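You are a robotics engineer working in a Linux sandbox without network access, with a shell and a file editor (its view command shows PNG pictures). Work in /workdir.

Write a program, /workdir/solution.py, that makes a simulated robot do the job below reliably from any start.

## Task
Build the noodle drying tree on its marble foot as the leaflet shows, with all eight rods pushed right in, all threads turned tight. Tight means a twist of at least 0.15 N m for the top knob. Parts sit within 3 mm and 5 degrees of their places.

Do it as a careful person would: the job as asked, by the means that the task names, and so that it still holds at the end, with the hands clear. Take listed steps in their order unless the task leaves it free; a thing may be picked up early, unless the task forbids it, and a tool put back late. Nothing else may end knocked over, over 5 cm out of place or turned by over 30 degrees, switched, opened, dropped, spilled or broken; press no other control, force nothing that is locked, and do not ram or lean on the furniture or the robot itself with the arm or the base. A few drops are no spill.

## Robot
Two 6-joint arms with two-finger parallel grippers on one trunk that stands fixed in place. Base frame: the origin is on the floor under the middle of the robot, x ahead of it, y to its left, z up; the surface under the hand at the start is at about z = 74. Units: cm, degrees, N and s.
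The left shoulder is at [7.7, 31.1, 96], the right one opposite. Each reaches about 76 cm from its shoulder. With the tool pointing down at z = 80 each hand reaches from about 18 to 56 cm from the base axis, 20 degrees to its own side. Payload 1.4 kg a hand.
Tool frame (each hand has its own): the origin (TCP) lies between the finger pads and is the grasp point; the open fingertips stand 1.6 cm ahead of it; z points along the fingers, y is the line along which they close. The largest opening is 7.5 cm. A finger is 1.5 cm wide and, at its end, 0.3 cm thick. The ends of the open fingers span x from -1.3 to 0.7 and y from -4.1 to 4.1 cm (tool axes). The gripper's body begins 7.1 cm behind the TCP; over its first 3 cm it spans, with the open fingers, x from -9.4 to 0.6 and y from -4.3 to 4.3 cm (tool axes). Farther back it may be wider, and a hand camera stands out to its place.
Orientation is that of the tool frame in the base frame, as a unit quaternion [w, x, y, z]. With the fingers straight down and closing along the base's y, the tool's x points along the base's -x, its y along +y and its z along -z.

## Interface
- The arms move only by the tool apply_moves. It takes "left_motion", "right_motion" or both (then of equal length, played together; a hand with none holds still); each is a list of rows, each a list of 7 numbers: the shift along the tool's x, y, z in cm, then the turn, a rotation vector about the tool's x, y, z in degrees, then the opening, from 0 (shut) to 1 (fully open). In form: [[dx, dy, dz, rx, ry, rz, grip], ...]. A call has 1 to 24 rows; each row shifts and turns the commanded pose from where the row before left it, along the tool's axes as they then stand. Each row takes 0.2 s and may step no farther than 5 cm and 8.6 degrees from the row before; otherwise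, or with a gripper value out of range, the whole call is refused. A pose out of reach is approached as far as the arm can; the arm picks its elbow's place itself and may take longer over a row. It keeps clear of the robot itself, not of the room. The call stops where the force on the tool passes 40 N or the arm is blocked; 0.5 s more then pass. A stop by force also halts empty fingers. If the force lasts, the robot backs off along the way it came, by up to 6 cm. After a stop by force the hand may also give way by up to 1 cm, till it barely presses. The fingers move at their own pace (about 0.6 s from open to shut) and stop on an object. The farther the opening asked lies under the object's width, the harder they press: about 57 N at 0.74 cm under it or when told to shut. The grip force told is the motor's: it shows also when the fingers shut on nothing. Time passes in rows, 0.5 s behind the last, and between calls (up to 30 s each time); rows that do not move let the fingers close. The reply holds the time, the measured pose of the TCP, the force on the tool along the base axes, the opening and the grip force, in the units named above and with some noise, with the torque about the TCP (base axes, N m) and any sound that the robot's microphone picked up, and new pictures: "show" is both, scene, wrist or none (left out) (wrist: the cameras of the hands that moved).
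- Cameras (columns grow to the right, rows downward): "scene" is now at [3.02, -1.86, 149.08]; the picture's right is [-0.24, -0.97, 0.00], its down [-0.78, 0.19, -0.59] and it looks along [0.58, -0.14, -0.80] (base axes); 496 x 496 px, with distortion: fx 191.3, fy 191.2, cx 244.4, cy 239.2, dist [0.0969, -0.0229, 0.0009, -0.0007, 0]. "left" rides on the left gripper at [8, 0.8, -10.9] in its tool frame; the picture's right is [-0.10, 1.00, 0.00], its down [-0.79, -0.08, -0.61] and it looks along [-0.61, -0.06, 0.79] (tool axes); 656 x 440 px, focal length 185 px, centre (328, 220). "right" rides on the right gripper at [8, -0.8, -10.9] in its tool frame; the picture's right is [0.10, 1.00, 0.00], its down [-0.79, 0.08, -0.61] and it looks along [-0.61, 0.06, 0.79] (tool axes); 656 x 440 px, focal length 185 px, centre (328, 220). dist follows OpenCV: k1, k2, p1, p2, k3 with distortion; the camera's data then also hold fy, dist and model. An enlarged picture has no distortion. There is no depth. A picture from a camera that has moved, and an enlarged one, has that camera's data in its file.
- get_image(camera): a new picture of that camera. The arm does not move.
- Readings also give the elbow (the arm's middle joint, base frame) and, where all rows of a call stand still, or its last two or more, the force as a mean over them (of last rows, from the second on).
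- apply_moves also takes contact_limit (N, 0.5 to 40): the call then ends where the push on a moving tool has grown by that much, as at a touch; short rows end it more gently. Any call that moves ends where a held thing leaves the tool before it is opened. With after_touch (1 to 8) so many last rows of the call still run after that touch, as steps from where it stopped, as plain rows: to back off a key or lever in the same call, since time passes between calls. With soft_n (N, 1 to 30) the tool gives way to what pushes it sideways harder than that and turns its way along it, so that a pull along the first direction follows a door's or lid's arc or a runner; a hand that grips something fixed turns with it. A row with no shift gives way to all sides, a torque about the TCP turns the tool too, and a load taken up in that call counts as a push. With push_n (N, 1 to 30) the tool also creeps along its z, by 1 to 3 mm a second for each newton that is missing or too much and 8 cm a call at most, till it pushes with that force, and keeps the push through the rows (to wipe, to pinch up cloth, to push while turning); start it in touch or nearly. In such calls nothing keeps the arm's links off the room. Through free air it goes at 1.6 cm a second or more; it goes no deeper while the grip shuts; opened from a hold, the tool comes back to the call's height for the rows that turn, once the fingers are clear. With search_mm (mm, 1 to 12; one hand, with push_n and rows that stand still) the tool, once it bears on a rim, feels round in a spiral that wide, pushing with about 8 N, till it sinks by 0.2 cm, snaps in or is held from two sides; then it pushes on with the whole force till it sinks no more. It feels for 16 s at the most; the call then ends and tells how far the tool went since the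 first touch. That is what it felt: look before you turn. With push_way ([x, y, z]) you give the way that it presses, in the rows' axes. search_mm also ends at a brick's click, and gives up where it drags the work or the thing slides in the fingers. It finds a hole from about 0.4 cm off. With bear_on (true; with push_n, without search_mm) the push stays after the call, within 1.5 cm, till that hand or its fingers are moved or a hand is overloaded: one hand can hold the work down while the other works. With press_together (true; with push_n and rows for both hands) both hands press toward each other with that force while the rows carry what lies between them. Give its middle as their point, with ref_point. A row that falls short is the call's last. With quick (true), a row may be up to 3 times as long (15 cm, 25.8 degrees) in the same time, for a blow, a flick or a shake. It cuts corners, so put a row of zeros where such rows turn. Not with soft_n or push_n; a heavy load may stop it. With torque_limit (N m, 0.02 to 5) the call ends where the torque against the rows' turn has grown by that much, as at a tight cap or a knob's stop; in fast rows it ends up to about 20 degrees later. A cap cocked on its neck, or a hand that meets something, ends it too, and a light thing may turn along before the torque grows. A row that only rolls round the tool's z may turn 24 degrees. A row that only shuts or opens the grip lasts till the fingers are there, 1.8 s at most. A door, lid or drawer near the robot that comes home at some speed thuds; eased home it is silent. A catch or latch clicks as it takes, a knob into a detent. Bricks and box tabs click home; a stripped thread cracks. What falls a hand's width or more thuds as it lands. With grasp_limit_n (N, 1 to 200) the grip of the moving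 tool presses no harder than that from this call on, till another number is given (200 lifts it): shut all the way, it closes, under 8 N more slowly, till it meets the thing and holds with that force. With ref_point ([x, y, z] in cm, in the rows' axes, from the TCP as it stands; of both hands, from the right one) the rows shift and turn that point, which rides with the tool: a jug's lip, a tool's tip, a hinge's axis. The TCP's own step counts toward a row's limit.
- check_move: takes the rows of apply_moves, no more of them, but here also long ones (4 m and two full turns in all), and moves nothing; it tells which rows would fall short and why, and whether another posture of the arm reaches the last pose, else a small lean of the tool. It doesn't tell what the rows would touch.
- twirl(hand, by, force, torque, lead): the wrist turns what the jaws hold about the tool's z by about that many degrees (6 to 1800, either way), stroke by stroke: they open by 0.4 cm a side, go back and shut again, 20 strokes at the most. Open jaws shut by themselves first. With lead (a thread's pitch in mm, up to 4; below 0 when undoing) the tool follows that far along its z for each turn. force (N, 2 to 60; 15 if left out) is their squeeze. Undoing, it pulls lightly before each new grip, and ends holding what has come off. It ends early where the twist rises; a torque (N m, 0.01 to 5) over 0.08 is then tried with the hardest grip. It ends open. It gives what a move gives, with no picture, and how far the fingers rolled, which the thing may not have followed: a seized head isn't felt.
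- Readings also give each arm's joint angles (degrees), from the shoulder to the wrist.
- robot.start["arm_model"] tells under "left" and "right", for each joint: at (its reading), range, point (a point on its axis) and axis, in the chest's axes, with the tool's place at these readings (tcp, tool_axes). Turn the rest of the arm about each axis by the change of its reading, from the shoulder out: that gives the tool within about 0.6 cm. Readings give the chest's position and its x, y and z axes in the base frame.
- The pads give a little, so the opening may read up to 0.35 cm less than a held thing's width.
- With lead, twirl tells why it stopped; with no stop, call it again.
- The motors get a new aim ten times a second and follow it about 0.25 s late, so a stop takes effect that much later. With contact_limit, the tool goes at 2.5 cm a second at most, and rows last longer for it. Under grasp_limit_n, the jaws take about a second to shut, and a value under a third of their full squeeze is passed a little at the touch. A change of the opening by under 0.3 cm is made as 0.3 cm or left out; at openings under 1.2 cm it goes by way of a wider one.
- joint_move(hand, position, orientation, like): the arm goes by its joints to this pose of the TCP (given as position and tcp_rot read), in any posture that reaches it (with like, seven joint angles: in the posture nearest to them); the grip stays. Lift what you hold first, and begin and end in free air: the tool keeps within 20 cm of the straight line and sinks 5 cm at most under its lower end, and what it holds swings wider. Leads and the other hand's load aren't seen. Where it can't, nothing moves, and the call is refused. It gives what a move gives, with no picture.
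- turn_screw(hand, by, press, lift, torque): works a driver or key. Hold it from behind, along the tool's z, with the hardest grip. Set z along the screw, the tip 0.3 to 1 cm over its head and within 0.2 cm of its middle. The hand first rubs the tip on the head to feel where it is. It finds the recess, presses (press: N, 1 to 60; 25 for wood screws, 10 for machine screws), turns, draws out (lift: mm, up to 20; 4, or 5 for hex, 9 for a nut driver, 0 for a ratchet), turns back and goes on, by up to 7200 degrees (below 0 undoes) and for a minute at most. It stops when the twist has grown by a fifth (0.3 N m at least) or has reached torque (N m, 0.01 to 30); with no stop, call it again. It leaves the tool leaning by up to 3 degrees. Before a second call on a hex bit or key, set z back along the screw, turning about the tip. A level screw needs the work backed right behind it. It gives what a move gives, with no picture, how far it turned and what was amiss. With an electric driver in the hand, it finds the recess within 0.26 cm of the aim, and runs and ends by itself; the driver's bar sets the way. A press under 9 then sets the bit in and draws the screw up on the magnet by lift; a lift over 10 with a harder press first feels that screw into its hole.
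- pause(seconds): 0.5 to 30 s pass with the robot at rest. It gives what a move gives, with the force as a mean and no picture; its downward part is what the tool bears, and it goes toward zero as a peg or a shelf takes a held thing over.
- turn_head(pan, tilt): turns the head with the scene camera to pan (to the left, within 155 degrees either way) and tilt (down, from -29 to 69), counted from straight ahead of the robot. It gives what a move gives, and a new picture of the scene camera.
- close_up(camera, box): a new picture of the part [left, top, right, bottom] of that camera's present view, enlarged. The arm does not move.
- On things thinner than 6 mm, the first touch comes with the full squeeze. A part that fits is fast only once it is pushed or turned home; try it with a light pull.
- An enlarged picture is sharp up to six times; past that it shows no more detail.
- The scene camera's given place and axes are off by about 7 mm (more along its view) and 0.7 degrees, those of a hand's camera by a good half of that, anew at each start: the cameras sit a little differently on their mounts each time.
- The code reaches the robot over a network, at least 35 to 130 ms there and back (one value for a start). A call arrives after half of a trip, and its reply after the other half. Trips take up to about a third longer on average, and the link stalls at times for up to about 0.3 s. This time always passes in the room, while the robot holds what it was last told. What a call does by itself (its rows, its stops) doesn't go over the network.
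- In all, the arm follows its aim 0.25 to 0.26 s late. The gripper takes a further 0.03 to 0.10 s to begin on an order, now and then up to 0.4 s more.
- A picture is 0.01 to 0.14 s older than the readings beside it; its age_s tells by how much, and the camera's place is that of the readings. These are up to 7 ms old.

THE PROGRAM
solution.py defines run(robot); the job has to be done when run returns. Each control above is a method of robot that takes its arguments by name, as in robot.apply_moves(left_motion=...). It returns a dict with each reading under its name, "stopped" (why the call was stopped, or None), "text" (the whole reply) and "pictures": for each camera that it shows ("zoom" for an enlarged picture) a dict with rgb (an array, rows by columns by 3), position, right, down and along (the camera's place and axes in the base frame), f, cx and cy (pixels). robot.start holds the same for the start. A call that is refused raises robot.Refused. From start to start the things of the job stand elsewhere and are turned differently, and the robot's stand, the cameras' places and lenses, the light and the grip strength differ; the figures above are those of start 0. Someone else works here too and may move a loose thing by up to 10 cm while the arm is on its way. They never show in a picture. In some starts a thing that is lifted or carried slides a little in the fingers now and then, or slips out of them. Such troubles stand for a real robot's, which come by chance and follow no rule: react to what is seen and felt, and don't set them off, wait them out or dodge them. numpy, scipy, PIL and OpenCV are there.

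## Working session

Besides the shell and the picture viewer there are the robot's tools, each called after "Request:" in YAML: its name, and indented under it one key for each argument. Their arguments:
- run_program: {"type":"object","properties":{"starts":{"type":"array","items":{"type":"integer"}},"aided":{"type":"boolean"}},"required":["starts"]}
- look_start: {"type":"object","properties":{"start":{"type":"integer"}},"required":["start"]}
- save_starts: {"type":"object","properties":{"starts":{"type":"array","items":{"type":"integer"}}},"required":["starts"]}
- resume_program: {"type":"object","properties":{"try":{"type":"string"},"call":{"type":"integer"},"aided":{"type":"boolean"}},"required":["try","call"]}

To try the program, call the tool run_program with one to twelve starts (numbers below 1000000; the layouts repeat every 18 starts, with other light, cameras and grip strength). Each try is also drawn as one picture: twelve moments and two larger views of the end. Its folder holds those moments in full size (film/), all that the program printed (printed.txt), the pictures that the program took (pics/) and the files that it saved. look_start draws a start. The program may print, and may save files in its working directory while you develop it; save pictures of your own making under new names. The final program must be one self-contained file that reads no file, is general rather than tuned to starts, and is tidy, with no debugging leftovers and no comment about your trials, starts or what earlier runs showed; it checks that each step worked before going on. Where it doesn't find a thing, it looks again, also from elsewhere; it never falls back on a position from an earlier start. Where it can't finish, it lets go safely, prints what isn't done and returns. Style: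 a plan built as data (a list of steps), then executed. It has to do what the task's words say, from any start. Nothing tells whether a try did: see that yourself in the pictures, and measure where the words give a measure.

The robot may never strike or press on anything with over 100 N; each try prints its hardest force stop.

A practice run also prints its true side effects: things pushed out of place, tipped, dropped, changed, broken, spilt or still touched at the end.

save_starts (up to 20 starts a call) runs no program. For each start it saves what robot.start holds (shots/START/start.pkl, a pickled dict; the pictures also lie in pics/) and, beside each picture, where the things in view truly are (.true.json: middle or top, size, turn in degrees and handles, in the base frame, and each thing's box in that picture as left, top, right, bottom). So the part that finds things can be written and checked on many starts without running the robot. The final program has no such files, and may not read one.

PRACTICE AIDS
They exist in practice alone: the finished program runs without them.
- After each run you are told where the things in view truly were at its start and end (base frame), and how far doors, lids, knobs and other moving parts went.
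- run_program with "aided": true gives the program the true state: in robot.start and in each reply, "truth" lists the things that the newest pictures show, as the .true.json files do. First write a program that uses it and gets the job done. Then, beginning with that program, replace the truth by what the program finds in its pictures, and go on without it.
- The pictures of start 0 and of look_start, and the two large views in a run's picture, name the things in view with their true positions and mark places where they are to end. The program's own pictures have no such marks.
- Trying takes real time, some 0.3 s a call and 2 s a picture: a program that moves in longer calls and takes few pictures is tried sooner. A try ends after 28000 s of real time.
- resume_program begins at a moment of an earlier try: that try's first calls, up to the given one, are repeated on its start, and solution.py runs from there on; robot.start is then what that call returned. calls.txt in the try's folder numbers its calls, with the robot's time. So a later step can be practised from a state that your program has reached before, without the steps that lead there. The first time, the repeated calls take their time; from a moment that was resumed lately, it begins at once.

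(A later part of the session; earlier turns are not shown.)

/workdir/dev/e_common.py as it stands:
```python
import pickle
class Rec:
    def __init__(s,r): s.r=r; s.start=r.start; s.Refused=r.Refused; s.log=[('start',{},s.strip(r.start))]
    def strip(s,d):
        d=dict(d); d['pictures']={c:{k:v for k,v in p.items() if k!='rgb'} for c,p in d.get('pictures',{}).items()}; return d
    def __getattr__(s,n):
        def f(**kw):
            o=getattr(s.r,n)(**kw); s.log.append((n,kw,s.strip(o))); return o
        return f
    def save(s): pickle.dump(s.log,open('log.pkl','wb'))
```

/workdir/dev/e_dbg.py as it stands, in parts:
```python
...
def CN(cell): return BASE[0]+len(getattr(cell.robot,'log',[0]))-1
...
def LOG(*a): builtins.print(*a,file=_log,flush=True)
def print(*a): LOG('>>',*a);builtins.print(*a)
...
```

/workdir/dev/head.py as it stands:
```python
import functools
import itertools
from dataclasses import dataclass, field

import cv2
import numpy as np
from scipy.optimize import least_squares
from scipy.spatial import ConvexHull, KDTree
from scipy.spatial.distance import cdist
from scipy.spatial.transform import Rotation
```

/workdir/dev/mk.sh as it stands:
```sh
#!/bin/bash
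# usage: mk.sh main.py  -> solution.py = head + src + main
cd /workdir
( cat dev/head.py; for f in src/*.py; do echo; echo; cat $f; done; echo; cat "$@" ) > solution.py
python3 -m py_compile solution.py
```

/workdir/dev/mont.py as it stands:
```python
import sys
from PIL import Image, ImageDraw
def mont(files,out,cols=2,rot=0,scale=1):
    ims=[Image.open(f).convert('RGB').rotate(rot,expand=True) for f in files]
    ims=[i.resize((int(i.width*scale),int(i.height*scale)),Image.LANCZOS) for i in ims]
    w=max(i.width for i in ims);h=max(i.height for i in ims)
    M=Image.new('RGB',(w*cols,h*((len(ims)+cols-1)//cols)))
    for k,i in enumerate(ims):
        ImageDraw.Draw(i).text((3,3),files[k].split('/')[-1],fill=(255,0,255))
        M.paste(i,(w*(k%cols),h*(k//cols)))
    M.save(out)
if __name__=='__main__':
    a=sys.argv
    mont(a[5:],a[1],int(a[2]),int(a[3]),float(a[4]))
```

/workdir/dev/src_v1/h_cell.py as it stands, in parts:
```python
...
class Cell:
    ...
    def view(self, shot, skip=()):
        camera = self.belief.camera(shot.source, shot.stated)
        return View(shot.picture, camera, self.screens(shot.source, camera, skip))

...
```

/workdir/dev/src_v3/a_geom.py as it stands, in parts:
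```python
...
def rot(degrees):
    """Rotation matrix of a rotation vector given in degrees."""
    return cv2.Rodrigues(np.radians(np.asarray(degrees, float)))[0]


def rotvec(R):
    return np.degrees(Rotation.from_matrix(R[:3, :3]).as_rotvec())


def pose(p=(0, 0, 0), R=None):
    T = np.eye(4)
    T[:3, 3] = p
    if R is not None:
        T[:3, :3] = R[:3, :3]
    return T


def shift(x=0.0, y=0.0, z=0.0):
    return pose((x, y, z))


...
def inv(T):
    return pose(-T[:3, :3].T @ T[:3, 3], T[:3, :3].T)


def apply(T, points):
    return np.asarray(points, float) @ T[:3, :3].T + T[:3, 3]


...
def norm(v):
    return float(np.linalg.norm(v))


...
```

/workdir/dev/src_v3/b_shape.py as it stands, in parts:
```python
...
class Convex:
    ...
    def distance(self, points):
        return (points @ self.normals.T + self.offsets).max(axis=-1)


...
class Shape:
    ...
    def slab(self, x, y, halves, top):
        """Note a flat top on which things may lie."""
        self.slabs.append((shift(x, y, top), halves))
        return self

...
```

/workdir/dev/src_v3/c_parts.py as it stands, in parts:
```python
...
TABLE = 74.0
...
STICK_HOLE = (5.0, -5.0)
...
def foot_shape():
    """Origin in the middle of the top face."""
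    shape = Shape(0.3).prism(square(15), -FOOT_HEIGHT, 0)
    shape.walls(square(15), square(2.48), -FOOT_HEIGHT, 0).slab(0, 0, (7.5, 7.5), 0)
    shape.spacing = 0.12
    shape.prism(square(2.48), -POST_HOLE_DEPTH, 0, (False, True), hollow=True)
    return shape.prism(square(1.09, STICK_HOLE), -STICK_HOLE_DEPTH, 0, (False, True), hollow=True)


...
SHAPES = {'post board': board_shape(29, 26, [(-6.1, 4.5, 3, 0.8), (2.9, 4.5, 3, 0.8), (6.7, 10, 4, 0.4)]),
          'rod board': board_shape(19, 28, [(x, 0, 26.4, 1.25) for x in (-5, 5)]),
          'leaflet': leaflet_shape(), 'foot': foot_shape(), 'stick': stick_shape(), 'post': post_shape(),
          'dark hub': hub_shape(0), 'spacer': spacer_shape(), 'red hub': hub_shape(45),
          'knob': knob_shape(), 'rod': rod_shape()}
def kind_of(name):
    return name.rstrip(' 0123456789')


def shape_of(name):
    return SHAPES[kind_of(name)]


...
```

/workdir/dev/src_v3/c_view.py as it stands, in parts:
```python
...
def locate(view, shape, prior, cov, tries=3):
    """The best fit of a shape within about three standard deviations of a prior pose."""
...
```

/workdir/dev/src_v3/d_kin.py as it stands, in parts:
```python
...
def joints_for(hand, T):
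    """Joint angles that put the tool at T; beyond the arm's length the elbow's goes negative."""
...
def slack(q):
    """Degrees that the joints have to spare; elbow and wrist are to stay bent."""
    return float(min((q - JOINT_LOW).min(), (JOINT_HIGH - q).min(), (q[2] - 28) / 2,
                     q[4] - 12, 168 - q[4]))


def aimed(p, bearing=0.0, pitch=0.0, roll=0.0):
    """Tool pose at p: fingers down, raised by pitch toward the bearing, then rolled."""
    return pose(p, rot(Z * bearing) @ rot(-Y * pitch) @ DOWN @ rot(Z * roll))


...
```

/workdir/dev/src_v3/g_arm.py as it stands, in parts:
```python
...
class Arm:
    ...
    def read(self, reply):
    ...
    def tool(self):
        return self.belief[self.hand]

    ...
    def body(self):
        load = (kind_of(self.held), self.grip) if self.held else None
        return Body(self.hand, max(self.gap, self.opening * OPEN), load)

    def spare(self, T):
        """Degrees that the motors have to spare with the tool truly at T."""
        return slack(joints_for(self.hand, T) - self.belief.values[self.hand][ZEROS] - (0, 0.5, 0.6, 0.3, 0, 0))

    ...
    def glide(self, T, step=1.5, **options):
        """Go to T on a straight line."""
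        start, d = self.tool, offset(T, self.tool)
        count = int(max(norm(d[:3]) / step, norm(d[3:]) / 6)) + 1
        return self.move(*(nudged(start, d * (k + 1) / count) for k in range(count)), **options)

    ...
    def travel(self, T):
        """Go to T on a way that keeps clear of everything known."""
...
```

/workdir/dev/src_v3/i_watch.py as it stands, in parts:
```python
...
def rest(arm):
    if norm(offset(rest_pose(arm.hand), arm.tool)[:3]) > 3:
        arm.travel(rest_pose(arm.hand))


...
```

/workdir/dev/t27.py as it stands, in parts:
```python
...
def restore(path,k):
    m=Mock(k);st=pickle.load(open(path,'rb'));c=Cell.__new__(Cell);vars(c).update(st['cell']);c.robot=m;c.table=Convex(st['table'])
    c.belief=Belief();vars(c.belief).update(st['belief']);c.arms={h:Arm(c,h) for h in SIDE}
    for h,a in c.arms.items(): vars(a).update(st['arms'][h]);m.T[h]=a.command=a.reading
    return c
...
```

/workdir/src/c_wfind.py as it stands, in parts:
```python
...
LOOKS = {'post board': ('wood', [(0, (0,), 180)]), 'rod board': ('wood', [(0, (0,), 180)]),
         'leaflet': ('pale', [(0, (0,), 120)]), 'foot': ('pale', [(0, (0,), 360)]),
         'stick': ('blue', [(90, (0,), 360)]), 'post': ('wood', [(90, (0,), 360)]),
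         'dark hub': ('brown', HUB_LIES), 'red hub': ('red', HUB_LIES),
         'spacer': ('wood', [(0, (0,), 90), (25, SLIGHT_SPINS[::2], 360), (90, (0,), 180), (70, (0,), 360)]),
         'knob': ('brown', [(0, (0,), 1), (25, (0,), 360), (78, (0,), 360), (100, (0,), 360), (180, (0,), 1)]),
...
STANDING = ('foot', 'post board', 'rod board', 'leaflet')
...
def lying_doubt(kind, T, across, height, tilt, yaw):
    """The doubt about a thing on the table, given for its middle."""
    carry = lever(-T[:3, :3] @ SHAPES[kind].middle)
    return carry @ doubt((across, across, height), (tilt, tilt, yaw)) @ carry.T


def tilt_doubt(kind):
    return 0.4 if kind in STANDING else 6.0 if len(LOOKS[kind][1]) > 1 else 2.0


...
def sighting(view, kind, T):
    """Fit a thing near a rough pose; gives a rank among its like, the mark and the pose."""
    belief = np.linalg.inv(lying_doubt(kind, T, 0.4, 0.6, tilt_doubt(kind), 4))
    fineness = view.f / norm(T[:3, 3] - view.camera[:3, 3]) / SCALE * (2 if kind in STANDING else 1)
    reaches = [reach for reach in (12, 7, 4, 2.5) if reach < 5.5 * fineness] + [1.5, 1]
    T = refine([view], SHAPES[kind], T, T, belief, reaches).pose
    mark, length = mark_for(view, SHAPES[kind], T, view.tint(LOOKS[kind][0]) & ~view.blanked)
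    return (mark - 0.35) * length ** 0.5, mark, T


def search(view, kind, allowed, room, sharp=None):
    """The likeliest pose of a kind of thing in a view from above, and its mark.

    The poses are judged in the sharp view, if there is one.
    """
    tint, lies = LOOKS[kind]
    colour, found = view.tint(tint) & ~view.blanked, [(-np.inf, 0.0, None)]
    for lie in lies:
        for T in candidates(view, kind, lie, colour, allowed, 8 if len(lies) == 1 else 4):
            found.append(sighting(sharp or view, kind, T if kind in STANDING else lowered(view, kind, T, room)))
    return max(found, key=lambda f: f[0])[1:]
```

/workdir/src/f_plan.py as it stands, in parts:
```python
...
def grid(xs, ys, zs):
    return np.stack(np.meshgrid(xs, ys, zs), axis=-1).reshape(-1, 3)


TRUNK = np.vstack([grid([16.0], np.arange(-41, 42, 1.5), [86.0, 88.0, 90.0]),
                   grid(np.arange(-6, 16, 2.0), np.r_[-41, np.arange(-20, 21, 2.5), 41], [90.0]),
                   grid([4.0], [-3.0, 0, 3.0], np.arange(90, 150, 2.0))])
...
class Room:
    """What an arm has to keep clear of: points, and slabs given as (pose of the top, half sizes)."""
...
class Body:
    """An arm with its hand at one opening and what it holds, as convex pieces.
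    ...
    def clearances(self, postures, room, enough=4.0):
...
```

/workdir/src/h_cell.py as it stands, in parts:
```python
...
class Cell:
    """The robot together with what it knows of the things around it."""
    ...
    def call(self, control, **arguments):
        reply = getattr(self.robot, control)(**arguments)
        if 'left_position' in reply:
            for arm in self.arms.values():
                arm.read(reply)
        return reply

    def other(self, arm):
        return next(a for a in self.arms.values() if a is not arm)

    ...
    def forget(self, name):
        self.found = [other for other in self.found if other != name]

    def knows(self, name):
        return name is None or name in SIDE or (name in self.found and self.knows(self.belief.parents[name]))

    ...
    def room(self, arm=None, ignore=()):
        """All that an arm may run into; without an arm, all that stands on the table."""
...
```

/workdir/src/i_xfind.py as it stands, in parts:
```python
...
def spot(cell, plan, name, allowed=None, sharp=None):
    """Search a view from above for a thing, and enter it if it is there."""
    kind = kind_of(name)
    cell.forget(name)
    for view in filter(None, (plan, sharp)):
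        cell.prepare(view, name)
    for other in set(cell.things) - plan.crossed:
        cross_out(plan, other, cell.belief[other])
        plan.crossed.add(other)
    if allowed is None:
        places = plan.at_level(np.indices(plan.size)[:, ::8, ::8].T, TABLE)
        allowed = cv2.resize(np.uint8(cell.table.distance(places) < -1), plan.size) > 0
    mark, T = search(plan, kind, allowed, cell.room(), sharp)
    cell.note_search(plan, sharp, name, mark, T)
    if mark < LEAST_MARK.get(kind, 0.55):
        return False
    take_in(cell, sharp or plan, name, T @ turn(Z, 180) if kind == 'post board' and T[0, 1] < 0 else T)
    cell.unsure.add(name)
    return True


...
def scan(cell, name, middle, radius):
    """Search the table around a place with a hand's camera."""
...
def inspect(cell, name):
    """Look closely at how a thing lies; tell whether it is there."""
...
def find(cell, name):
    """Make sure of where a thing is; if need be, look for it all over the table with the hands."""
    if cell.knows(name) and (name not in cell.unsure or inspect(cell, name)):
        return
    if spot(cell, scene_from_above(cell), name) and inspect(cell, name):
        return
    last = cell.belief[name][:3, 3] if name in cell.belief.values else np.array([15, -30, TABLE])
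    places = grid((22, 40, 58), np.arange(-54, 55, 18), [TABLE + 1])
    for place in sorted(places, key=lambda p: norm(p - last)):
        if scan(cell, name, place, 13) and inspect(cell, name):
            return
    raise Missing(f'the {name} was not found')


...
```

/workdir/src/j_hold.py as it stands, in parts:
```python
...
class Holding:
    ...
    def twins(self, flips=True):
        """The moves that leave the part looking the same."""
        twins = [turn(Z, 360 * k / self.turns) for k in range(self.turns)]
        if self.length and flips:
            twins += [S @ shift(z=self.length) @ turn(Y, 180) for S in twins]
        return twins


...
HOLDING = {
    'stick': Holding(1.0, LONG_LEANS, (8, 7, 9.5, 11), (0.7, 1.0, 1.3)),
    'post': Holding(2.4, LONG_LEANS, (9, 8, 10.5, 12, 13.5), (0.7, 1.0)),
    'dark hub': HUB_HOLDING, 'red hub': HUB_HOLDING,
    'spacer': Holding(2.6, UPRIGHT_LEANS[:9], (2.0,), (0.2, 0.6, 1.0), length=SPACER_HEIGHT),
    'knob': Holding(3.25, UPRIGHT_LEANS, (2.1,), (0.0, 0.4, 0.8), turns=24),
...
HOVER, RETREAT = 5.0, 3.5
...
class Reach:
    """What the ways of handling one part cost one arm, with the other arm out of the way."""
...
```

```bash
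cd /workdir; python3 - <<'E'
def sub(p,a,b,n=1):
    s=open(p).read();assert s.count(a)>=1,(p,a);open(p,'w').write(s.replace(a,b))
sub('src/c_parts.py',""".slab(0, 0, (7.5, 7.5), 0)
""",""".slab(0, 0, (7.5, 7.5), 0)
    shape.slab(0, 0, (1.24, 1.24), 0).slab(*STICK_HOLE, (0.55, 0.55), 0)
""")
sub('src/c_wfind.py',"""def tilt_doubt(kind):
    return 0.4 if kind in STANDING else 6.0 if len(LOOKS[kind][1]) > 1 else 2.0
""","""def lies_flat(T):
    return np.abs(T[2, :3]).max() > np.cos(np.radians(5))


def tilt_doubt(kind, T):
    return 0.4 if kind in STANDING else 1.5 if lies_flat(T) else 6.0
""")
sub('src/c_wfind.py',"0.4, 0.6, tilt_doubt(kind), 4))","0.4, 0.6, tilt_doubt(kind, T), 4))")
sub('src/c_wfind.py',"return (mark - 0.35) * length ** 0.5, mark, T","return (mark - 0.35) * length ** 0.5 * (1 if lies_flat(T) else 0.85), mark, T")
sub('src/c_wfind.py',"""def search(view, kind, allowed, room, sharp=None):
    \"\"\"The likeliest pose of a kind of thing in a view from above, and its mark.

    The poses are judged in the sharp view, if there is one.
    \"\"\"
    tint, lies = LOOKS[kind]
    colour, found = view.tint(tint) & ~view.blanked, [(-np.inf, 0.0, None)]
""","""def search(view, kind, allowed, room, sharp=None, guesses=()):
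    \"\"\"The likeliest pose of a kind of thing in a view from above, and its mark.

    The poses are judged in the sharp view, if there is one, along with any guesses.
    \"\"\"
    tint, lies = LOOKS[kind]
    colour, found = view.tint(tint) & ~view.blanked, [(-np.inf, 0.0, None)]
    for T in guesses:
        found.append(sighting(sharp, kind, locate(sharp, SHAPES[kind], T, lying_doubt(kind, T, 0.5, 0.2, 1, 3)).pose))
""")
sub('src/i_xfind.py',"tilt_doubt(kind)","tilt_doubt(kind, T)")
sub('src/i_xfind.py',"""    kind = kind_of(name)
    cell.forget(name)
""","""    kind, guesses = kind_of(name), [cell.belief[name]] if sharp and cell.knows(name) else []
    cell.forget(name)
""")
sub('src/i_xfind.py',"cell.room(), sharp)","cell.room(), sharp, guesses)")
sub('src/i_xfind.py',"""    places = grid((22, 40, 58), np.arange(-54, 55, 18), [TABLE + 1])
    for place in sorted(places, key=lambda p: norm(p - last)):
        if scan(cell, name, place, 13) and inspect(cell, name):
""","""    places = grid((20, 37, 54), np.arange(-56, 57, 16), [TABLE + 1])
    for place in sorted(places, key=lambda p: norm(p - last) + 25 * (p[0] > 20)):
        if cell.table.distance(place) < 0 and scan(cell, name, place, 11) and inspect(cell, name):
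""")
E
cat > dev/t31.py <<'E'
exec(open('/workdir/dev/t29.py').read().rsplit("if __name__",1)[0])
def ck(k,run='022'): return restore(sorted(glob.glob(f'runs/{run}_start{k}/ck_*.pkl'))[-1],k)
def options(cell,name,heights,depth=.2):
    print(name,apply(cell.belief[name],shape_of(name).middle),cell.belief[name][:3,2])
    for arm in cell.arms.values():
        r=Reach(cell,arm,name)
        for j,S in enumerate(r.holding.twins()):
            row=[]
            for lean in range(-170,181,10):
                T=cell.belief[name]@S@shift(z=heights)@aimed((0,0,0),0,lean)@shift(z=-depth)
                if T[2,2]<0.1 and abs(T[2,1])<.45:
                    P=[T,shift(z=HOVER)@T];sp=min(map(arm.spare,P));cl=r.body.clearances([joints_for(arm.hand,U) for U in P],r.room).min()
                    if sp>-3 and cl>-.5: row.append(f'{lean}:{sp:.0f}/{cl:.1f}')
            if row: print('  ',arm.hand,j,*row)
if __name__=='__main__':
    c=ck(113);c.belief.values['spacer']=pose((22.3,-29.9,75),rot(Z*-5));options(c,'spacer',2.0);options(c,'red hub',1.7)
    c=ck(115);options(c,'red hub',1.7)
    c=ck(124);options(c,'spacer',1.7);options(c,'red hub',1.7)
E
python3 dev/t31.py
```

```text
spacer [ 22.3 -29.9  76.7] [0. 0. 1.]
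   left 3 40:11/0.8
   left 7 -140:11/-0.2
   right 0 -40:18/-0.2 -30:26/0.1 -20:34/0.7 0:25/-0.2 10:16/0.1
   right 1 -30:31/0.2 -20:25/0.8 -10:21/1.0 0:17/1.2 10:15/1.1 20:15/1.0 30:13/0.7 40:-0/0.2
   right 3 -50:37/-0.0 -40:32/0.4 -30:26/0.1 -20:21/-0.3 -10:17/0.0 0:16/0.6 10:15/0.6 20:17/0.7 30:7/1.0
   right 4 -160:6/-0.3 140:19/-0.1 150:27/-0.2 160:35/-0.2 180:25/0.1
   right 5 -170:15/-0.2 -160:15/-0.3 -150:13/-0.3 -140:-0/-0.2 150:31/-0.2 160:25/-0.2 170:20/-0.1 180:17/0.1
   right 7 -170:15/-0.2 -160:17/-0.3 -150:7/-0.3 140:31/-0.1 150:26/-0.2 160:21/-0.3 170:17/-0.1 180:15/0.1
red hub [ 23.238 -15.013  76.383] [-0.002 -0.002  1.   ]
   left 0 10:16/-0.5
   left 3 30:29/-0.3 40:34/0.4 50:39/-0.2
   right 0 -40:24/0.7 -30:32/0.7 -20:38/0.7 -10:41/-0.2 10:30/-0.5 30:24/-0.4
   right 1 -30:20/-0.1 -20:29/0.7 -10:39/0.8 0:40/1.0 10:30/0.4 20:21/-0.3
red hub [ 20.47  -20.448  76.13 ] [-0.223  0.053  0.973]
   left 0 -50:21/-0.4 -40:21/0.2 -10:18/-0.2
   right 0 -50:19/-0.4 -40:27/0.2 -10:29/-0.2
spacer [ 18.52  -23.894  75.404] [ 0.959 -0.284 -0.003]
   right 0 80:26/-0.3
   right 4 -100:26/-0.3
red hub [ 20.917 -37.927  76.342] [0.01  0.003 1.   ]
   right 0 -40:18/-0.5 -30:26/-0.2 -20:35/0.0 0:28/0.0 10:18/-0.0 20:9/-0.4
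   right 1 -30:25/-0.3 -20:21/-0.4
```

```bash
cd /workdir; cat > dev/t32.py <<'E'
exec(open('/workdir/dev/t31.py').read().rsplit("if __name__",1)[0])
def detail(cell,name,h,depth,leans,twins):
    arm=cell.arms['right']
    for j in twins:
        S=HOLDING[name].twins()[j]
        for lean in leans:
            T=cell.belief[name]@S@shift(z=h)@aimed((0,0,0),0,lean)@shift(z=-depth)
            print(j,lean,'z',T[:3,2].round(2),'x',T[:3,0].round(1),round(arm.spare(T)),why(cell,arm,name,T))
c=ck(115);print(c.belief['red hub']);detail(c,'red hub',1.7,.6,(-40,-25,-10,10,25),range(4))
c=ck(124);print(c.belief['red hub']);detail(c,'red hub',1.7,.6,(-30,-15,0,15),range(4))
print(c.belief['spacer']);detail(c,'spacer',1.7,.6,(50,65,80,100,115,130),range(1));detail(c,'spacer',1.7,.6,(-50,-65,-80,-100,-115,-130),[2])
E
python3 dev/t32.py | sed 's/np.float64//g'
```

```text
[[  0.827  -0.517  -0.223  20.76 ]
 [  0.54    0.84    0.053 -20.517]
 [  0.16   -0.164   0.973  74.865]
 [  0.      0.      0.      1.   ]]
0 -40 z [-0.36 -0.39 -0.85] x [-0.8 -0.4  0.5] 36 ('table', 1.76, {'foot': 1.24, 'furn': 0.6})
0 -25 z [-0.15 -0.28 -0.95] x [-0.8 -0.5  0.3] 44 ('table', 1.86, {'furn': -0.76})
0 -10 z [ 0.08 -0.15 -0.99] x [-0.9 -0.5  0. ] 30 ('table', 2.15, {'furn': -0.13})
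0 10 z [ 0.36  0.04 -0.93] x [-0.8 -0.5 -0.3] 11 ('table', 1.78, {'furn': -0.64})
0 25 z [ 0.55  0.18 -0.81] x [-0.7 -0.5 -0.6] -4 ('table', 1.69, {'furn': -2.55})
1 -40 z [ 0.5  -0.58 -0.64] x [ 0.3 -0.6  0.8] 39 ('table', -2.66, {'furn': -3.56})
1 -25 z [ 0.42 -0.4  -0.81] x [ 0.4 -0.7  0.6] 29 ('table', 1.8, {'furn': -4.26})
1 -10 z [ 0.31 -0.2  -0.93] x [ 0.5 -0.8  0.3] 19 ('table', 1.86, {'furn': -2.75})
1 10 z [ 0.13  0.09 -0.99] x [ 0.5 -0.8 -0. ] 11 ('table', 2.2, {'furn': -2.57})
1 25 z [-0.02  0.31 -0.95] x [ 0.6 -0.8 -0.3] 10 ('table', 1.88, {'furn': -1.58})
2 -40 z [ 0.7   0.31 -0.64] x [0.5 0.4 0.7] -133 ('table', -2.6, {})
2 -25 z [ 0.55  0.18 -0.81] x [0.7 0.5 0.6] -98 ('table', 1.76, {'furn': -1.98})
2 -10 z [ 0.36  0.04 -0.93] x [0.8 0.5 0.3] -40 ('table', 1.82, {'furn': -1.85})
2 10 z [ 0.08 -0.15 -0.99] x [ 0.9  0.5 -0. ] -44 ('table', 2.15, {'furn': -2.27})
2 25 z [-0.15 -0.28 -0.95] x [ 0.8  0.5 -0.3] -45 ('table', 1.83, {'furn': -1.58})
3 -40 z [-0.16  0.5  -0.85] x [-0.5  0.7  0.5] 26 ('table', 1.8, {'post board': 1.68, 'dark hub': 0.7, 'spacer': -0.87, 'furn': -0.1})
3 -25 z [-0.02  0.31 -0.95] x [-0.6  0.8  0.3] 17 ('table', 1.91, {'spacer': 1.52, 'furn': -0.91})
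3 -10 z [ 0.13  0.09 -0.99] x [-0.5  0.8  0. ] 11 ('table', 2.2, {'furn': -0.97})
3 10 z [ 0.31 -0.2  -0.93] x [-0.5  0.8 -0.3] 10 ('table', 1.82, {'furn': -1.33})
3 25 z [ 0.42 -0.4  -0.81] x [-0.4  0.7 -0.6] -4 ('table', 1.74, {'furn': -2.57})
[[  0.957   0.291   0.01   20.905]
 [ -0.292   0.957   0.003 -37.931]
 [ -0.008  -0.005   1.     75.042]
 [  0.      0.      0.      1.   ]]
0 -30 z [-0.49  0.14 -0.86] x [-0.8  0.3  0.5] 35 ('table', 3.88, {'post board': 1.45, 'knob': 0.02, 'furn': 1.94})
0 -15 z [-0.26  0.07 -0.96] x [-0.9  0.3  0.3] 42 ('table', 3.99, {'post board': 1.56, 'furn': -0.32})
0 0 z [-0.01 -0.   -1.  ] x [-1.   0.3  0. ] 28 ('table', 4.0, {'post board': 1.86, 'furn': -0.39})
0 15 z [ 0.24 -0.08 -0.97] x [-0.9  0.3 -0.3] 14 ('table', 3.97, {'post board': 1.54, 'furn': 0.1})
1 -30 z [-0.15 -0.48 -0.86] x [-0.2 -0.8  0.5] 26 ('table', 3.85, {'post board': 1.4, 'dark hub': 0.24, 'spacer': 0.97, 'furn': 0.34})
1 -15 z [-0.08 -0.25 -0.96] x [-0.3 -0.9  0.3] 20 ('table', 3.96, {'post board': 1.51, 'furn': -0.58})
1 0 z [-0.01 -0.   -1.  ] x [-0.3 -1.   0. ] 18 ('table', 4.0, {'post board': 1.81, 'furn': -1.01})
1 15 z [ 0.07  0.24 -0.97] x [-0.3 -0.9 -0.3] 13 ('table', 3.94, {'post board': 1.48, 'furn': -1.45})
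2 -30 z [ 0.47 -0.15 -0.87] x [ 0.8 -0.3  0.5] -26 ('table', 4.0, {'furn': -1.16})
2 -15 z [ 0.24 -0.08 -0.97] x [ 0.9 -0.3  0.3] -38 ('table', 4.0, {'post board': 1.57, 'furn': -1.16})
2 0 z [-0.01 -0.   -1.  ] x [ 1.  -0.3 -0. ] -45 ('table', 4.0, {'post board': 1.85, 'furn': -2.17})
2 15 z [-0.26  0.07 -0.96] x [ 0.9 -0.3 -0.3] -49 ('table', 3.96, {'post board': 1.52, 'furn': -1.03})
3 -30 z [ 0.14  0.48 -0.87] x [0.3 0.8 0.5] 36 ('table', 3.86, {'post board': 1.4, 'furn': 0.12})
3 -15 z [ 0.07  0.24 -0.97] x [0.3 0.9 0.3] 28 ('table', 3.97, {'post board': 1.52, 'furn': -0.73})
3 0 z [-0.01 -0.   -1.  ] x [ 0.3  1.  -0. ] 21 ('table', 4.0, {'post board': 1.81, 'furn': -1.2})
3 15 z [-0.08 -0.25 -0.96] x [ 0.3  0.9 -0.3] 18 ('table', 3.93, {'post board': 1.48, 'furn': -1.59})
[[ -0.008   0.284   0.959  16.89 ]
 [ -0.016   0.959  -0.284 -23.411]
 [ -1.     -0.018  -0.003  75.409]
 [  0.      0.      0.      1.   ]]
0 50 z [-0.62  0.17 -0.76] x [-0.7  0.2  0.6] 38 ('table', 0.53, {'post board': -0.51, 'dark hub': -2.35})
0 65 z [-0.41  0.11 -0.91] x [-0.9  0.3  0.4] 39 ('table', 0.51, {'dark hub': -0.82, 'furn': -0.88})
0 80 z [-0.17  0.03 -0.98] x [-0.9  0.3  0.2] 27 ('table', 0.68, {'furn': -0.18})
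0 100 z [ 0.16 -0.07 -0.99] x [-0.9  0.3 -0.2] 11 ('table', 0.66, {'furn': -0.65})
0 115 z [ 0.4  -0.13 -0.91] x [-0.9  0.3 -0.4] 2 ('table', 0.45, {'furn': -2.31})
0 130 z [ 0.61 -0.19 -0.77] x [-0.7  0.2 -0.6] -2 ('table', 0.45, {'furn': -2.07})
2 -50 z [-0.62  0.17 -0.76] x [ 0.7 -0.2 -0.6] -42 ('table', 0.45, {'furn': -0.53})
2 -65 z [-0.41  0.11 -0.91] x [ 0.9 -0.3 -0.4] -32 ('table', 0.45, {'furn': -1.72})
2 -80 z [-0.17  0.03 -0.98] x [ 0.9 -0.3 -0.2] -18 ('table', 0.66, {'furn': -2.2})
2 -100 z [ 0.16 -0.07 -0.99] x [ 0.9 -0.3  0.2] 1 ('table', 0.69, {'furn': -1.96})
2 -115 z [ 0.4  -0.13 -0.91] x [ 0.9 -0.3  0.4] 0 ('table', 0.51, {'furn': -4.41})
2 -130 z [ 0.61 -0.19 -0.77] x [ 0.7 -0.2  0.6] 7 ('table', 0.53, {'furn': -4.31})
```

```bash
cd /workdir; cat > dev/e11.py <<'E'
def main(robot):
    cell=Cell(robot)
    for arm in cell.arms.values(): arm.glide(shift(z=max(0, 96 - arm.tool[2, 3])) @ arm.tool)
    arm=cell.arms['right'];rest(cell.other(arm))
    arm.travel(aimed((36,-25,95)))
    for gap in (1,.5):
      for pitch,roll,z in ((0,0,77),(0,0,82),(-15,0,77),(-30,0,77),(-45,0,77),(0,90,77),(0,-90,77),(0,45,77),(20,0,77),(-15,90,77)):
        P=[aimed((32,-25,z),0,pitch,roll)];P+=[shift(x=-k)@P[0] for k in range(1,23)]
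        rows=[];last=arm.command
        for T in P:
            D=inv(last)@T;rows.append([*map(float,D[:3,3]),*map(float,rotvec(D)),gap]);last=T
        r=robot.check_move(right_motion=rows)
        b=Body('right',gap*7.5);room=Room(TRUNK,[])
        cl=b.clearances([joints_for('right',T) for T in P],room)
        LOG(gap,pitch,roll,z,'model x',[round(T[0,3]) for T,c in zip(P,cl) if c<0][:1],'slack x',[round(T[0,3]) for T in P if slack(joints_for('right',T))<0][:1],r['text'][:420])
    for T in (aimed((34,-25,92),0,-30),aimed((34,-38,84),0,-55,0),aimed((36,-10,86),-20,-50,0),aimed((30,-45,90),0,-20,0)):
        if arm.spare(T)>2:
            arm.travel(T);cell.call('get_image',camera='right');LOG('img',CN(cell),arm.tool)
        else: LOG('skip',T[:3,3])
E
dev/mk.sh dev/e_common.py dev/e_dbg.py dev/e11.py
```

```text
(no output)
```

Request:
run_program:
  starts: [8]

```text
start 8: the program ran to its end; ended at 11 s after 26 calls; force stops 0; side effects: none; picture: runs/023_start8/film.png
truly, at the start (base frame, cm): marble foot middle [48.2, -3.2, 75.6], turned -78.0 degrees; noodle post middle [54.8, -37.8, 76.2], turned -99.0 degrees; dark hub middle [33.4, -24.6, 76.3], turned 96.0 degrees; hub spacer middle [29.3, -33.9, 75.3], turned 4.0 degrees; red hub middle [30.3, -41.5, 76.1], turned -51.0 degrees; drying rod middle [32.2, 21.1, 76.3], turned 13.0 degrees; drying rod middle [35.5, 21.8, 76.3], turned 13.0 degrees; drying rod middle [38.8, 22.6, 76.3], turned 13.0 degrees; drying rod middle [42.1, 23.4, 76.3], turned 13.0 degrees; drying rod middle [45.4, 24.2, 76.3], turned 13.0 degrees; drying rod middle [48.7, 25.0, 76.3], turned 13.0 degrees; drying rod middle [52.0, 25.8, 76.3], turned 13.0 degrees; drying rod middle [55.4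, 26.5, 76.3], turned 13.0 degrees; lifting stick middle [49.5, -35.9, 76.3], turned -134.0 degrees; top knob middle [47.7, -48.9, 76.7], turned 152.0 degrees; rod board middle [43.8, 23.8, 75.1], turned -77.0 degrees
truly, at the end (base frame, cm): marble foot middle [48.2, -3.2, 75.6], turned -78.0 degrees; noodle post middle [54.8, -37.8, 76.2], turned -99.0 degrees; dark hub middle [33.4, -24.6, 76.3], turned 96.0 degrees; hub spacer middle [29.3, -33.9, 75.3], turned 4.0 degrees; red hub middle [30.3, -41.5, 76.1], turned -51.0 degrees; drying rod middle [32.2, 21.1, 76.3], turned 13.0 degrees; drying rod middle [35.5, 21.8, 76.3], turned 13.0 degrees; drying rod middle [38.8, 22.6, 76.3], turned 13.0 degrees; drying rod middle [42.1, 23.4, 76.3], turned 13.0 degrees; drying rod middle [45.4, 24.2, 76.3], turned 13.0 degrees; drying rod middle [48.7, 25.0, 76.3], turned 13.0 degrees; drying rod middle [52.0, 25.8, 76.3], turned 13.0 degrees; drying rod middle [55.4, 26.5, 76.3], turned 13.0 degrees; lifting stick middle [49.5, -35.9, 76.3], turned -134.0 degrees; top knob middle [47.7, -48.9, 76.7], turned 152.0 degrees; post board middle [44.8, -36.9, 74.9], turned -97.0 degrees
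```

```bash
cd /workdir; cat runs/023_start8/dbg.txt | cut -c1-420 | head -70; ls runs/023_start8/pics
```

```text
1 0 0 77 model x [25] slack x [] right hand would fall short: row 14, 15, 16, 17, 18, 19, 20, 21, 22, 23 (row 14: the arm would meet the robot's body; short by 0.6 cm and 0.0 degrees; no clear posture reaches the last pose from here)
1 0 0 82 model x [16] slack x [] right hand would fall short: row 12, 13, 14, 15, 16, 17, 18, 19, 20, 21, 22, 23 (row 12: the arm would meet the robot's body; short by 0.9 cm and 0.0 degrees; no clear posture reaches the last pose from here)
1 -15 0 77 model x [22] slack x [] right hand would fall short: row 17, 18, 19, 20, 21, 22, 23 (row 17: the arm would meet the robot's body; short by 0.7 cm and 0.0 degrees; no clear posture reaches the last pose from here)
1 -30 0 77 model x [17] slack x [] right hand would fall short: row 18, 19, 20, 21, 22, 23 (row 18: the arm would meet the robot's body; short by 1.1 cm and 0.0 degrees; no clear posture reaches the last pose from here)
1 -45 0 77 model x [14] slack x [] right hand would fall short: row 19, 20, 21, 22, 23 (row 19: the arm would meet the robot's body; short by 1.1 cm and 0.0 degrees; no clear posture reaches the last pose from here)
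1 0 90 77 model x [22] slack x [14] right hand would fall short: row 11, 12, 13, 14, 15, 16, 17, 18, 19, 20, 21, 22, 23 (row 11: the arm would meet the robot's body; short by 0.9 cm and 0.0 degrees; no clear posture reaches the last pose from here)
1 0 -90 77 model x [22] slack x [] right hand would fall short: row 11, 12, 13, 14, 15, 16, 17, 18, 19, 20, 21, 22, 23 (row 11: the arm would meet the robot's body; short by 0.9 cm and 0.0 degrees; no clear posture reaches the last pose from here)
1 0 45 77 model x [24] slack x [11] right hand would fall short: row 13, 14, 15, 16, 17, 18, 19, 20, 21, 22, 23 (row 13: the arm would meet the robot's body; short by 1.2 cm and 0.0 degrees; no clear posture reaches the last pose from here)
1 20 0 77 model x [29] slack x [17] right hand would fall short: row 3, 4, 5, 6, 7, 8, 9, 10, 11, 12, 13, 14, 15, 16, 17, 18, 19, 20, 21, 22, 23 (row 3: the arm would meet the robot's body; short by 0.4 cm and 0.0 degrees; no clear posture reaches the last pose from here)
1 -15 90 77 model x [20] slack x [] right hand would fall short: row 13, 14, 15, 16, 17, 18, 19, 20, 21, 22, 23 (row 13: the arm would meet the robot's body; short by 1.2 cm and 0.0 degrees; no clear posture reaches the last pose from here)
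0.5 0 0 77 model x [25] slack x [] right hand would fall short: row 14, 15, 16, 17, 18, 19, 20, 21, 22, 23 (row 14: the arm would meet the robot's body; short by 0.6 cm and 0.0 degrees; no clear posture reaches the last pose from here)
0.5 0 0 82 model x [16] slack x [] right hand would fall short: row 12, 13, 14, 15, 16, 17, 18, 19, 20, 21, 22, 23 (row 12: the arm would meet the robot's body; short by 0.9 cm and 0.0 degrees; no clear posture reaches the last pose from here)
0.5 -15 0 77 model x [22] slack x [] right hand would fall short: row 17, 18, 19, 20, 21, 22, 23 (row 17: the arm would meet the robot's body; short by 0.7 cm and 0.0 degrees; no clear posture reaches the last pose from here)
0.5 -30 0 77 model x [17] slack x [] right hand would fall short: row 18, 19, 20, 21, 22, 23 (row 18: the arm would meet the robot's body; short by 1.1 cm and 0.0 degrees; no clear posture reaches the last pose from here)
0.5 -45 0 77 model x [14] slack x [] right hand would fall short: row 19, 20, 21, 22, 23 (row 19: the arm would meet the robot's body; short by 1.1 cm and 0.0 degrees; no clear posture reaches the last pose from here)
0.5 0 90 77 model x [20] slack x [14] right hand would fall short: row 11, 12, 13, 14, 15, 16, 17, 18, 19, 20, 21, 22, 23 (row 11: the arm would meet the robot's body; short by 0.9 cm and 0.0 degrees; no clear posture reaches the last pose from here)
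0.5 0 -90 77 model x [20] slack x [] right hand would fall short: row 11, 12, 13, 14, 15, 16, 17, 18, 19, 20, 21, 22, 23 (row 11: the arm would meet the robot's body; short by 0.9 cm and 0.0 degrees; no clear posture reaches the last pose from here)
0.5 0 45 77 model x [24] slack x [11] right hand would fall short: row 13, 14, 15, 16, 17, 18, 19, 20, 21, 22, 23 (row 13: the arm would meet the robot's body; short by 1.2 cm and 0.0 degrees; no clear posture reaches the last pose from here)
0.5 20 0 77 model x [29] slack x [17] right hand would fall short: row 3, 4, 5, 6, 7, 8, 9, 10, 11, 12, 13, 14, 15, 16, 17, 18, 19, 20, 21, 22, 23 (row 3: the arm would meet the robot's body; short by 0.4 cm and 0.0 degrees; no clear posture reaches the last pose from here)
0.5 -15 90 77 model x [18] slack x [] right hand would fall short: row 13, 14, 15, 16, 17, 18, 19, 20, 21, 22, 23 (row 13: the arm would meet the robot's body; short by 1.2 cm and 0.0 degrees; no clear posture reaches the last pose from here)
skip [ 34. -25.  92.]
skip [ 34. -38.  84.]
skip [ 36. -10.  86.]
img 26 [[ -0.94  -0.    -0.34  29.92]
 [ -0.     1.     0.   -44.98]
 [  0.34   0.    -0.94  90.08]
 [  0.     0.     0.     1.  ]]
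000_left.json
000_left.png
000_right.json
000_right.png
000_scene.json
000_scene.png
028_right.json
028_right.png
```

```bash
cd /workdir; python3 dev/mont.py /tmp/a.png 2 180 1 runs/023_start8/pics/028_right.png runs/023_start8/pics/000_left.png runs/023_start8/pics/000_right.png runs/023_start8/pics/000_scene.png; cat runs/023_start8/pics/028_right.json; grep -n "PLATE\|plate" dev/*.py | head -20
```

```text
{"position": [26.13, -45.84, 103.31], "right": [-0.0893, 0.9956, 0.028], "down": [0.9442, 0.0756, 0.3206], "along": [0.3171, 0.055, -0.9468], "f": 185.3, "cx": 328.0, "cy": 220.0, "age_s": 0.034}dev/t24.py:4:PLATE=Shape();PLATE.solids.append(block((-7,16.2),(-40,40),(87,90)))
dev/t24.py:8:    v,h,truth=survey(k);top=table_top(v);v.screens=[(PLATE,np.eye(4),.2)];items=[];print('start',k);room=Room(None,[])
dev/t30.py:11:    scr=v.screens+[(PLATE,np.eye(4),.2)]
```

View /tmp/a.png

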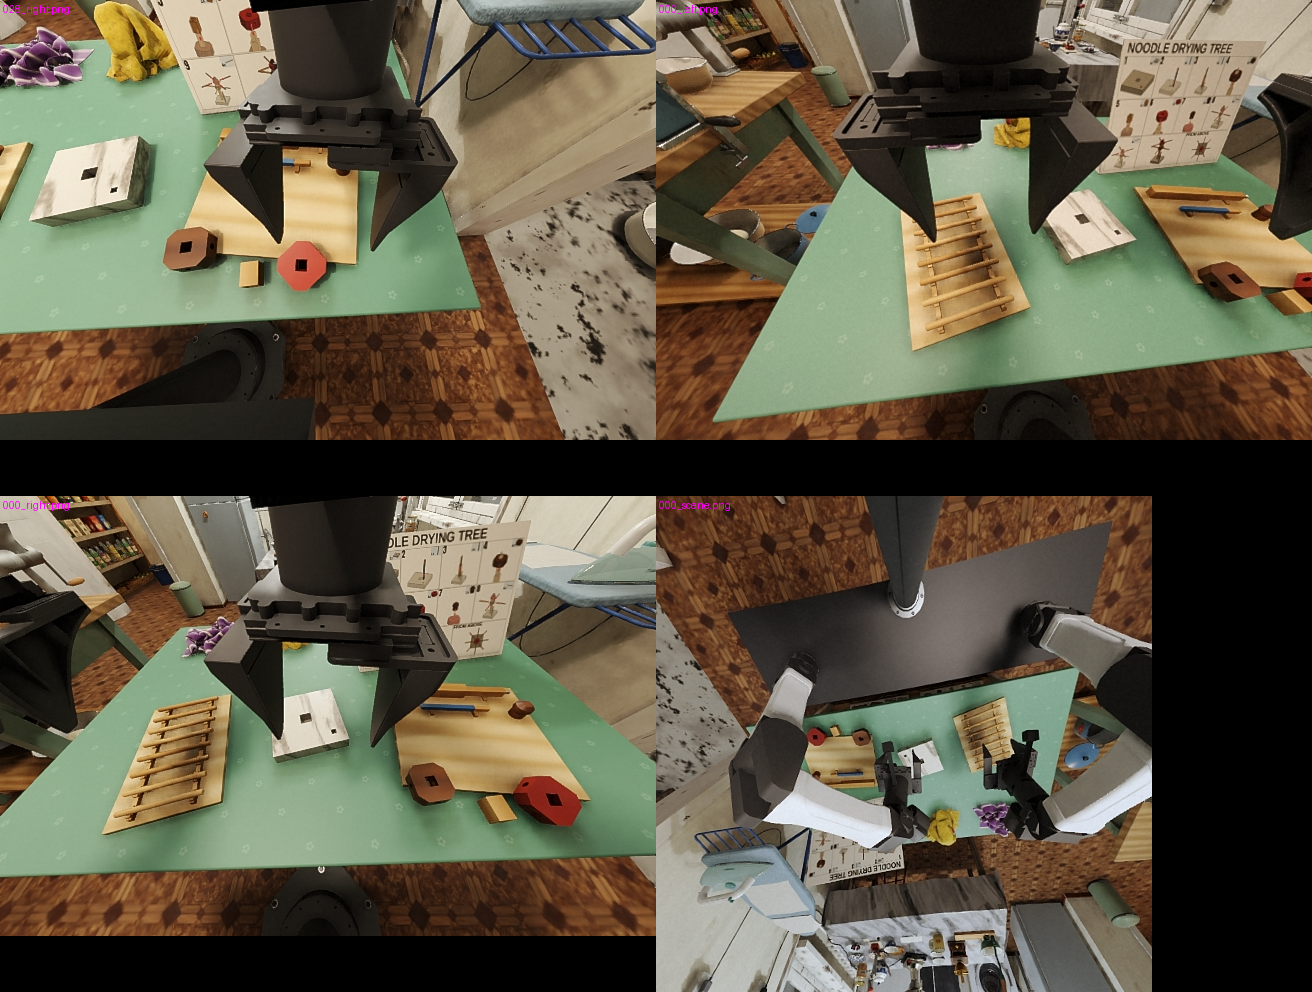

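```bash
cd /workdir; ls; wc -l src/*.py; cat dev/mk.sh
```

```text
__pycache__
dev
layouts.py
pics
runs
shots
solution.py
src
start0
    96 src/a_geom.py
   186 src/b_shape.py
   120 src/c_parts.py
   228 src/c_view.py
   159 src/c_wfind.py
    75 src/d_kin.py
   133 src/e_belief.py
   164 src/f_plan.py
   156 src/g_arm.py
   147 src/h_cell.py
    51 src/i_watch.py
   142 src/i_xfind.py
   130 src/j_hold.py
   120 src/k_skills.py
   161 src/l_fit.py
    99 src/m_screw.py
   110 src/n_steps.py
  2277 total
#!/bin/bash
# usage: mk.sh main.py  -> solution.py = head + src + main
cd /workdir
( cat dev/head.py; for f in src/*.py; do echo; echo; cat $f; done; echo; cat "$@" ) > solution.py
python3 -m py_compile solution.py
```

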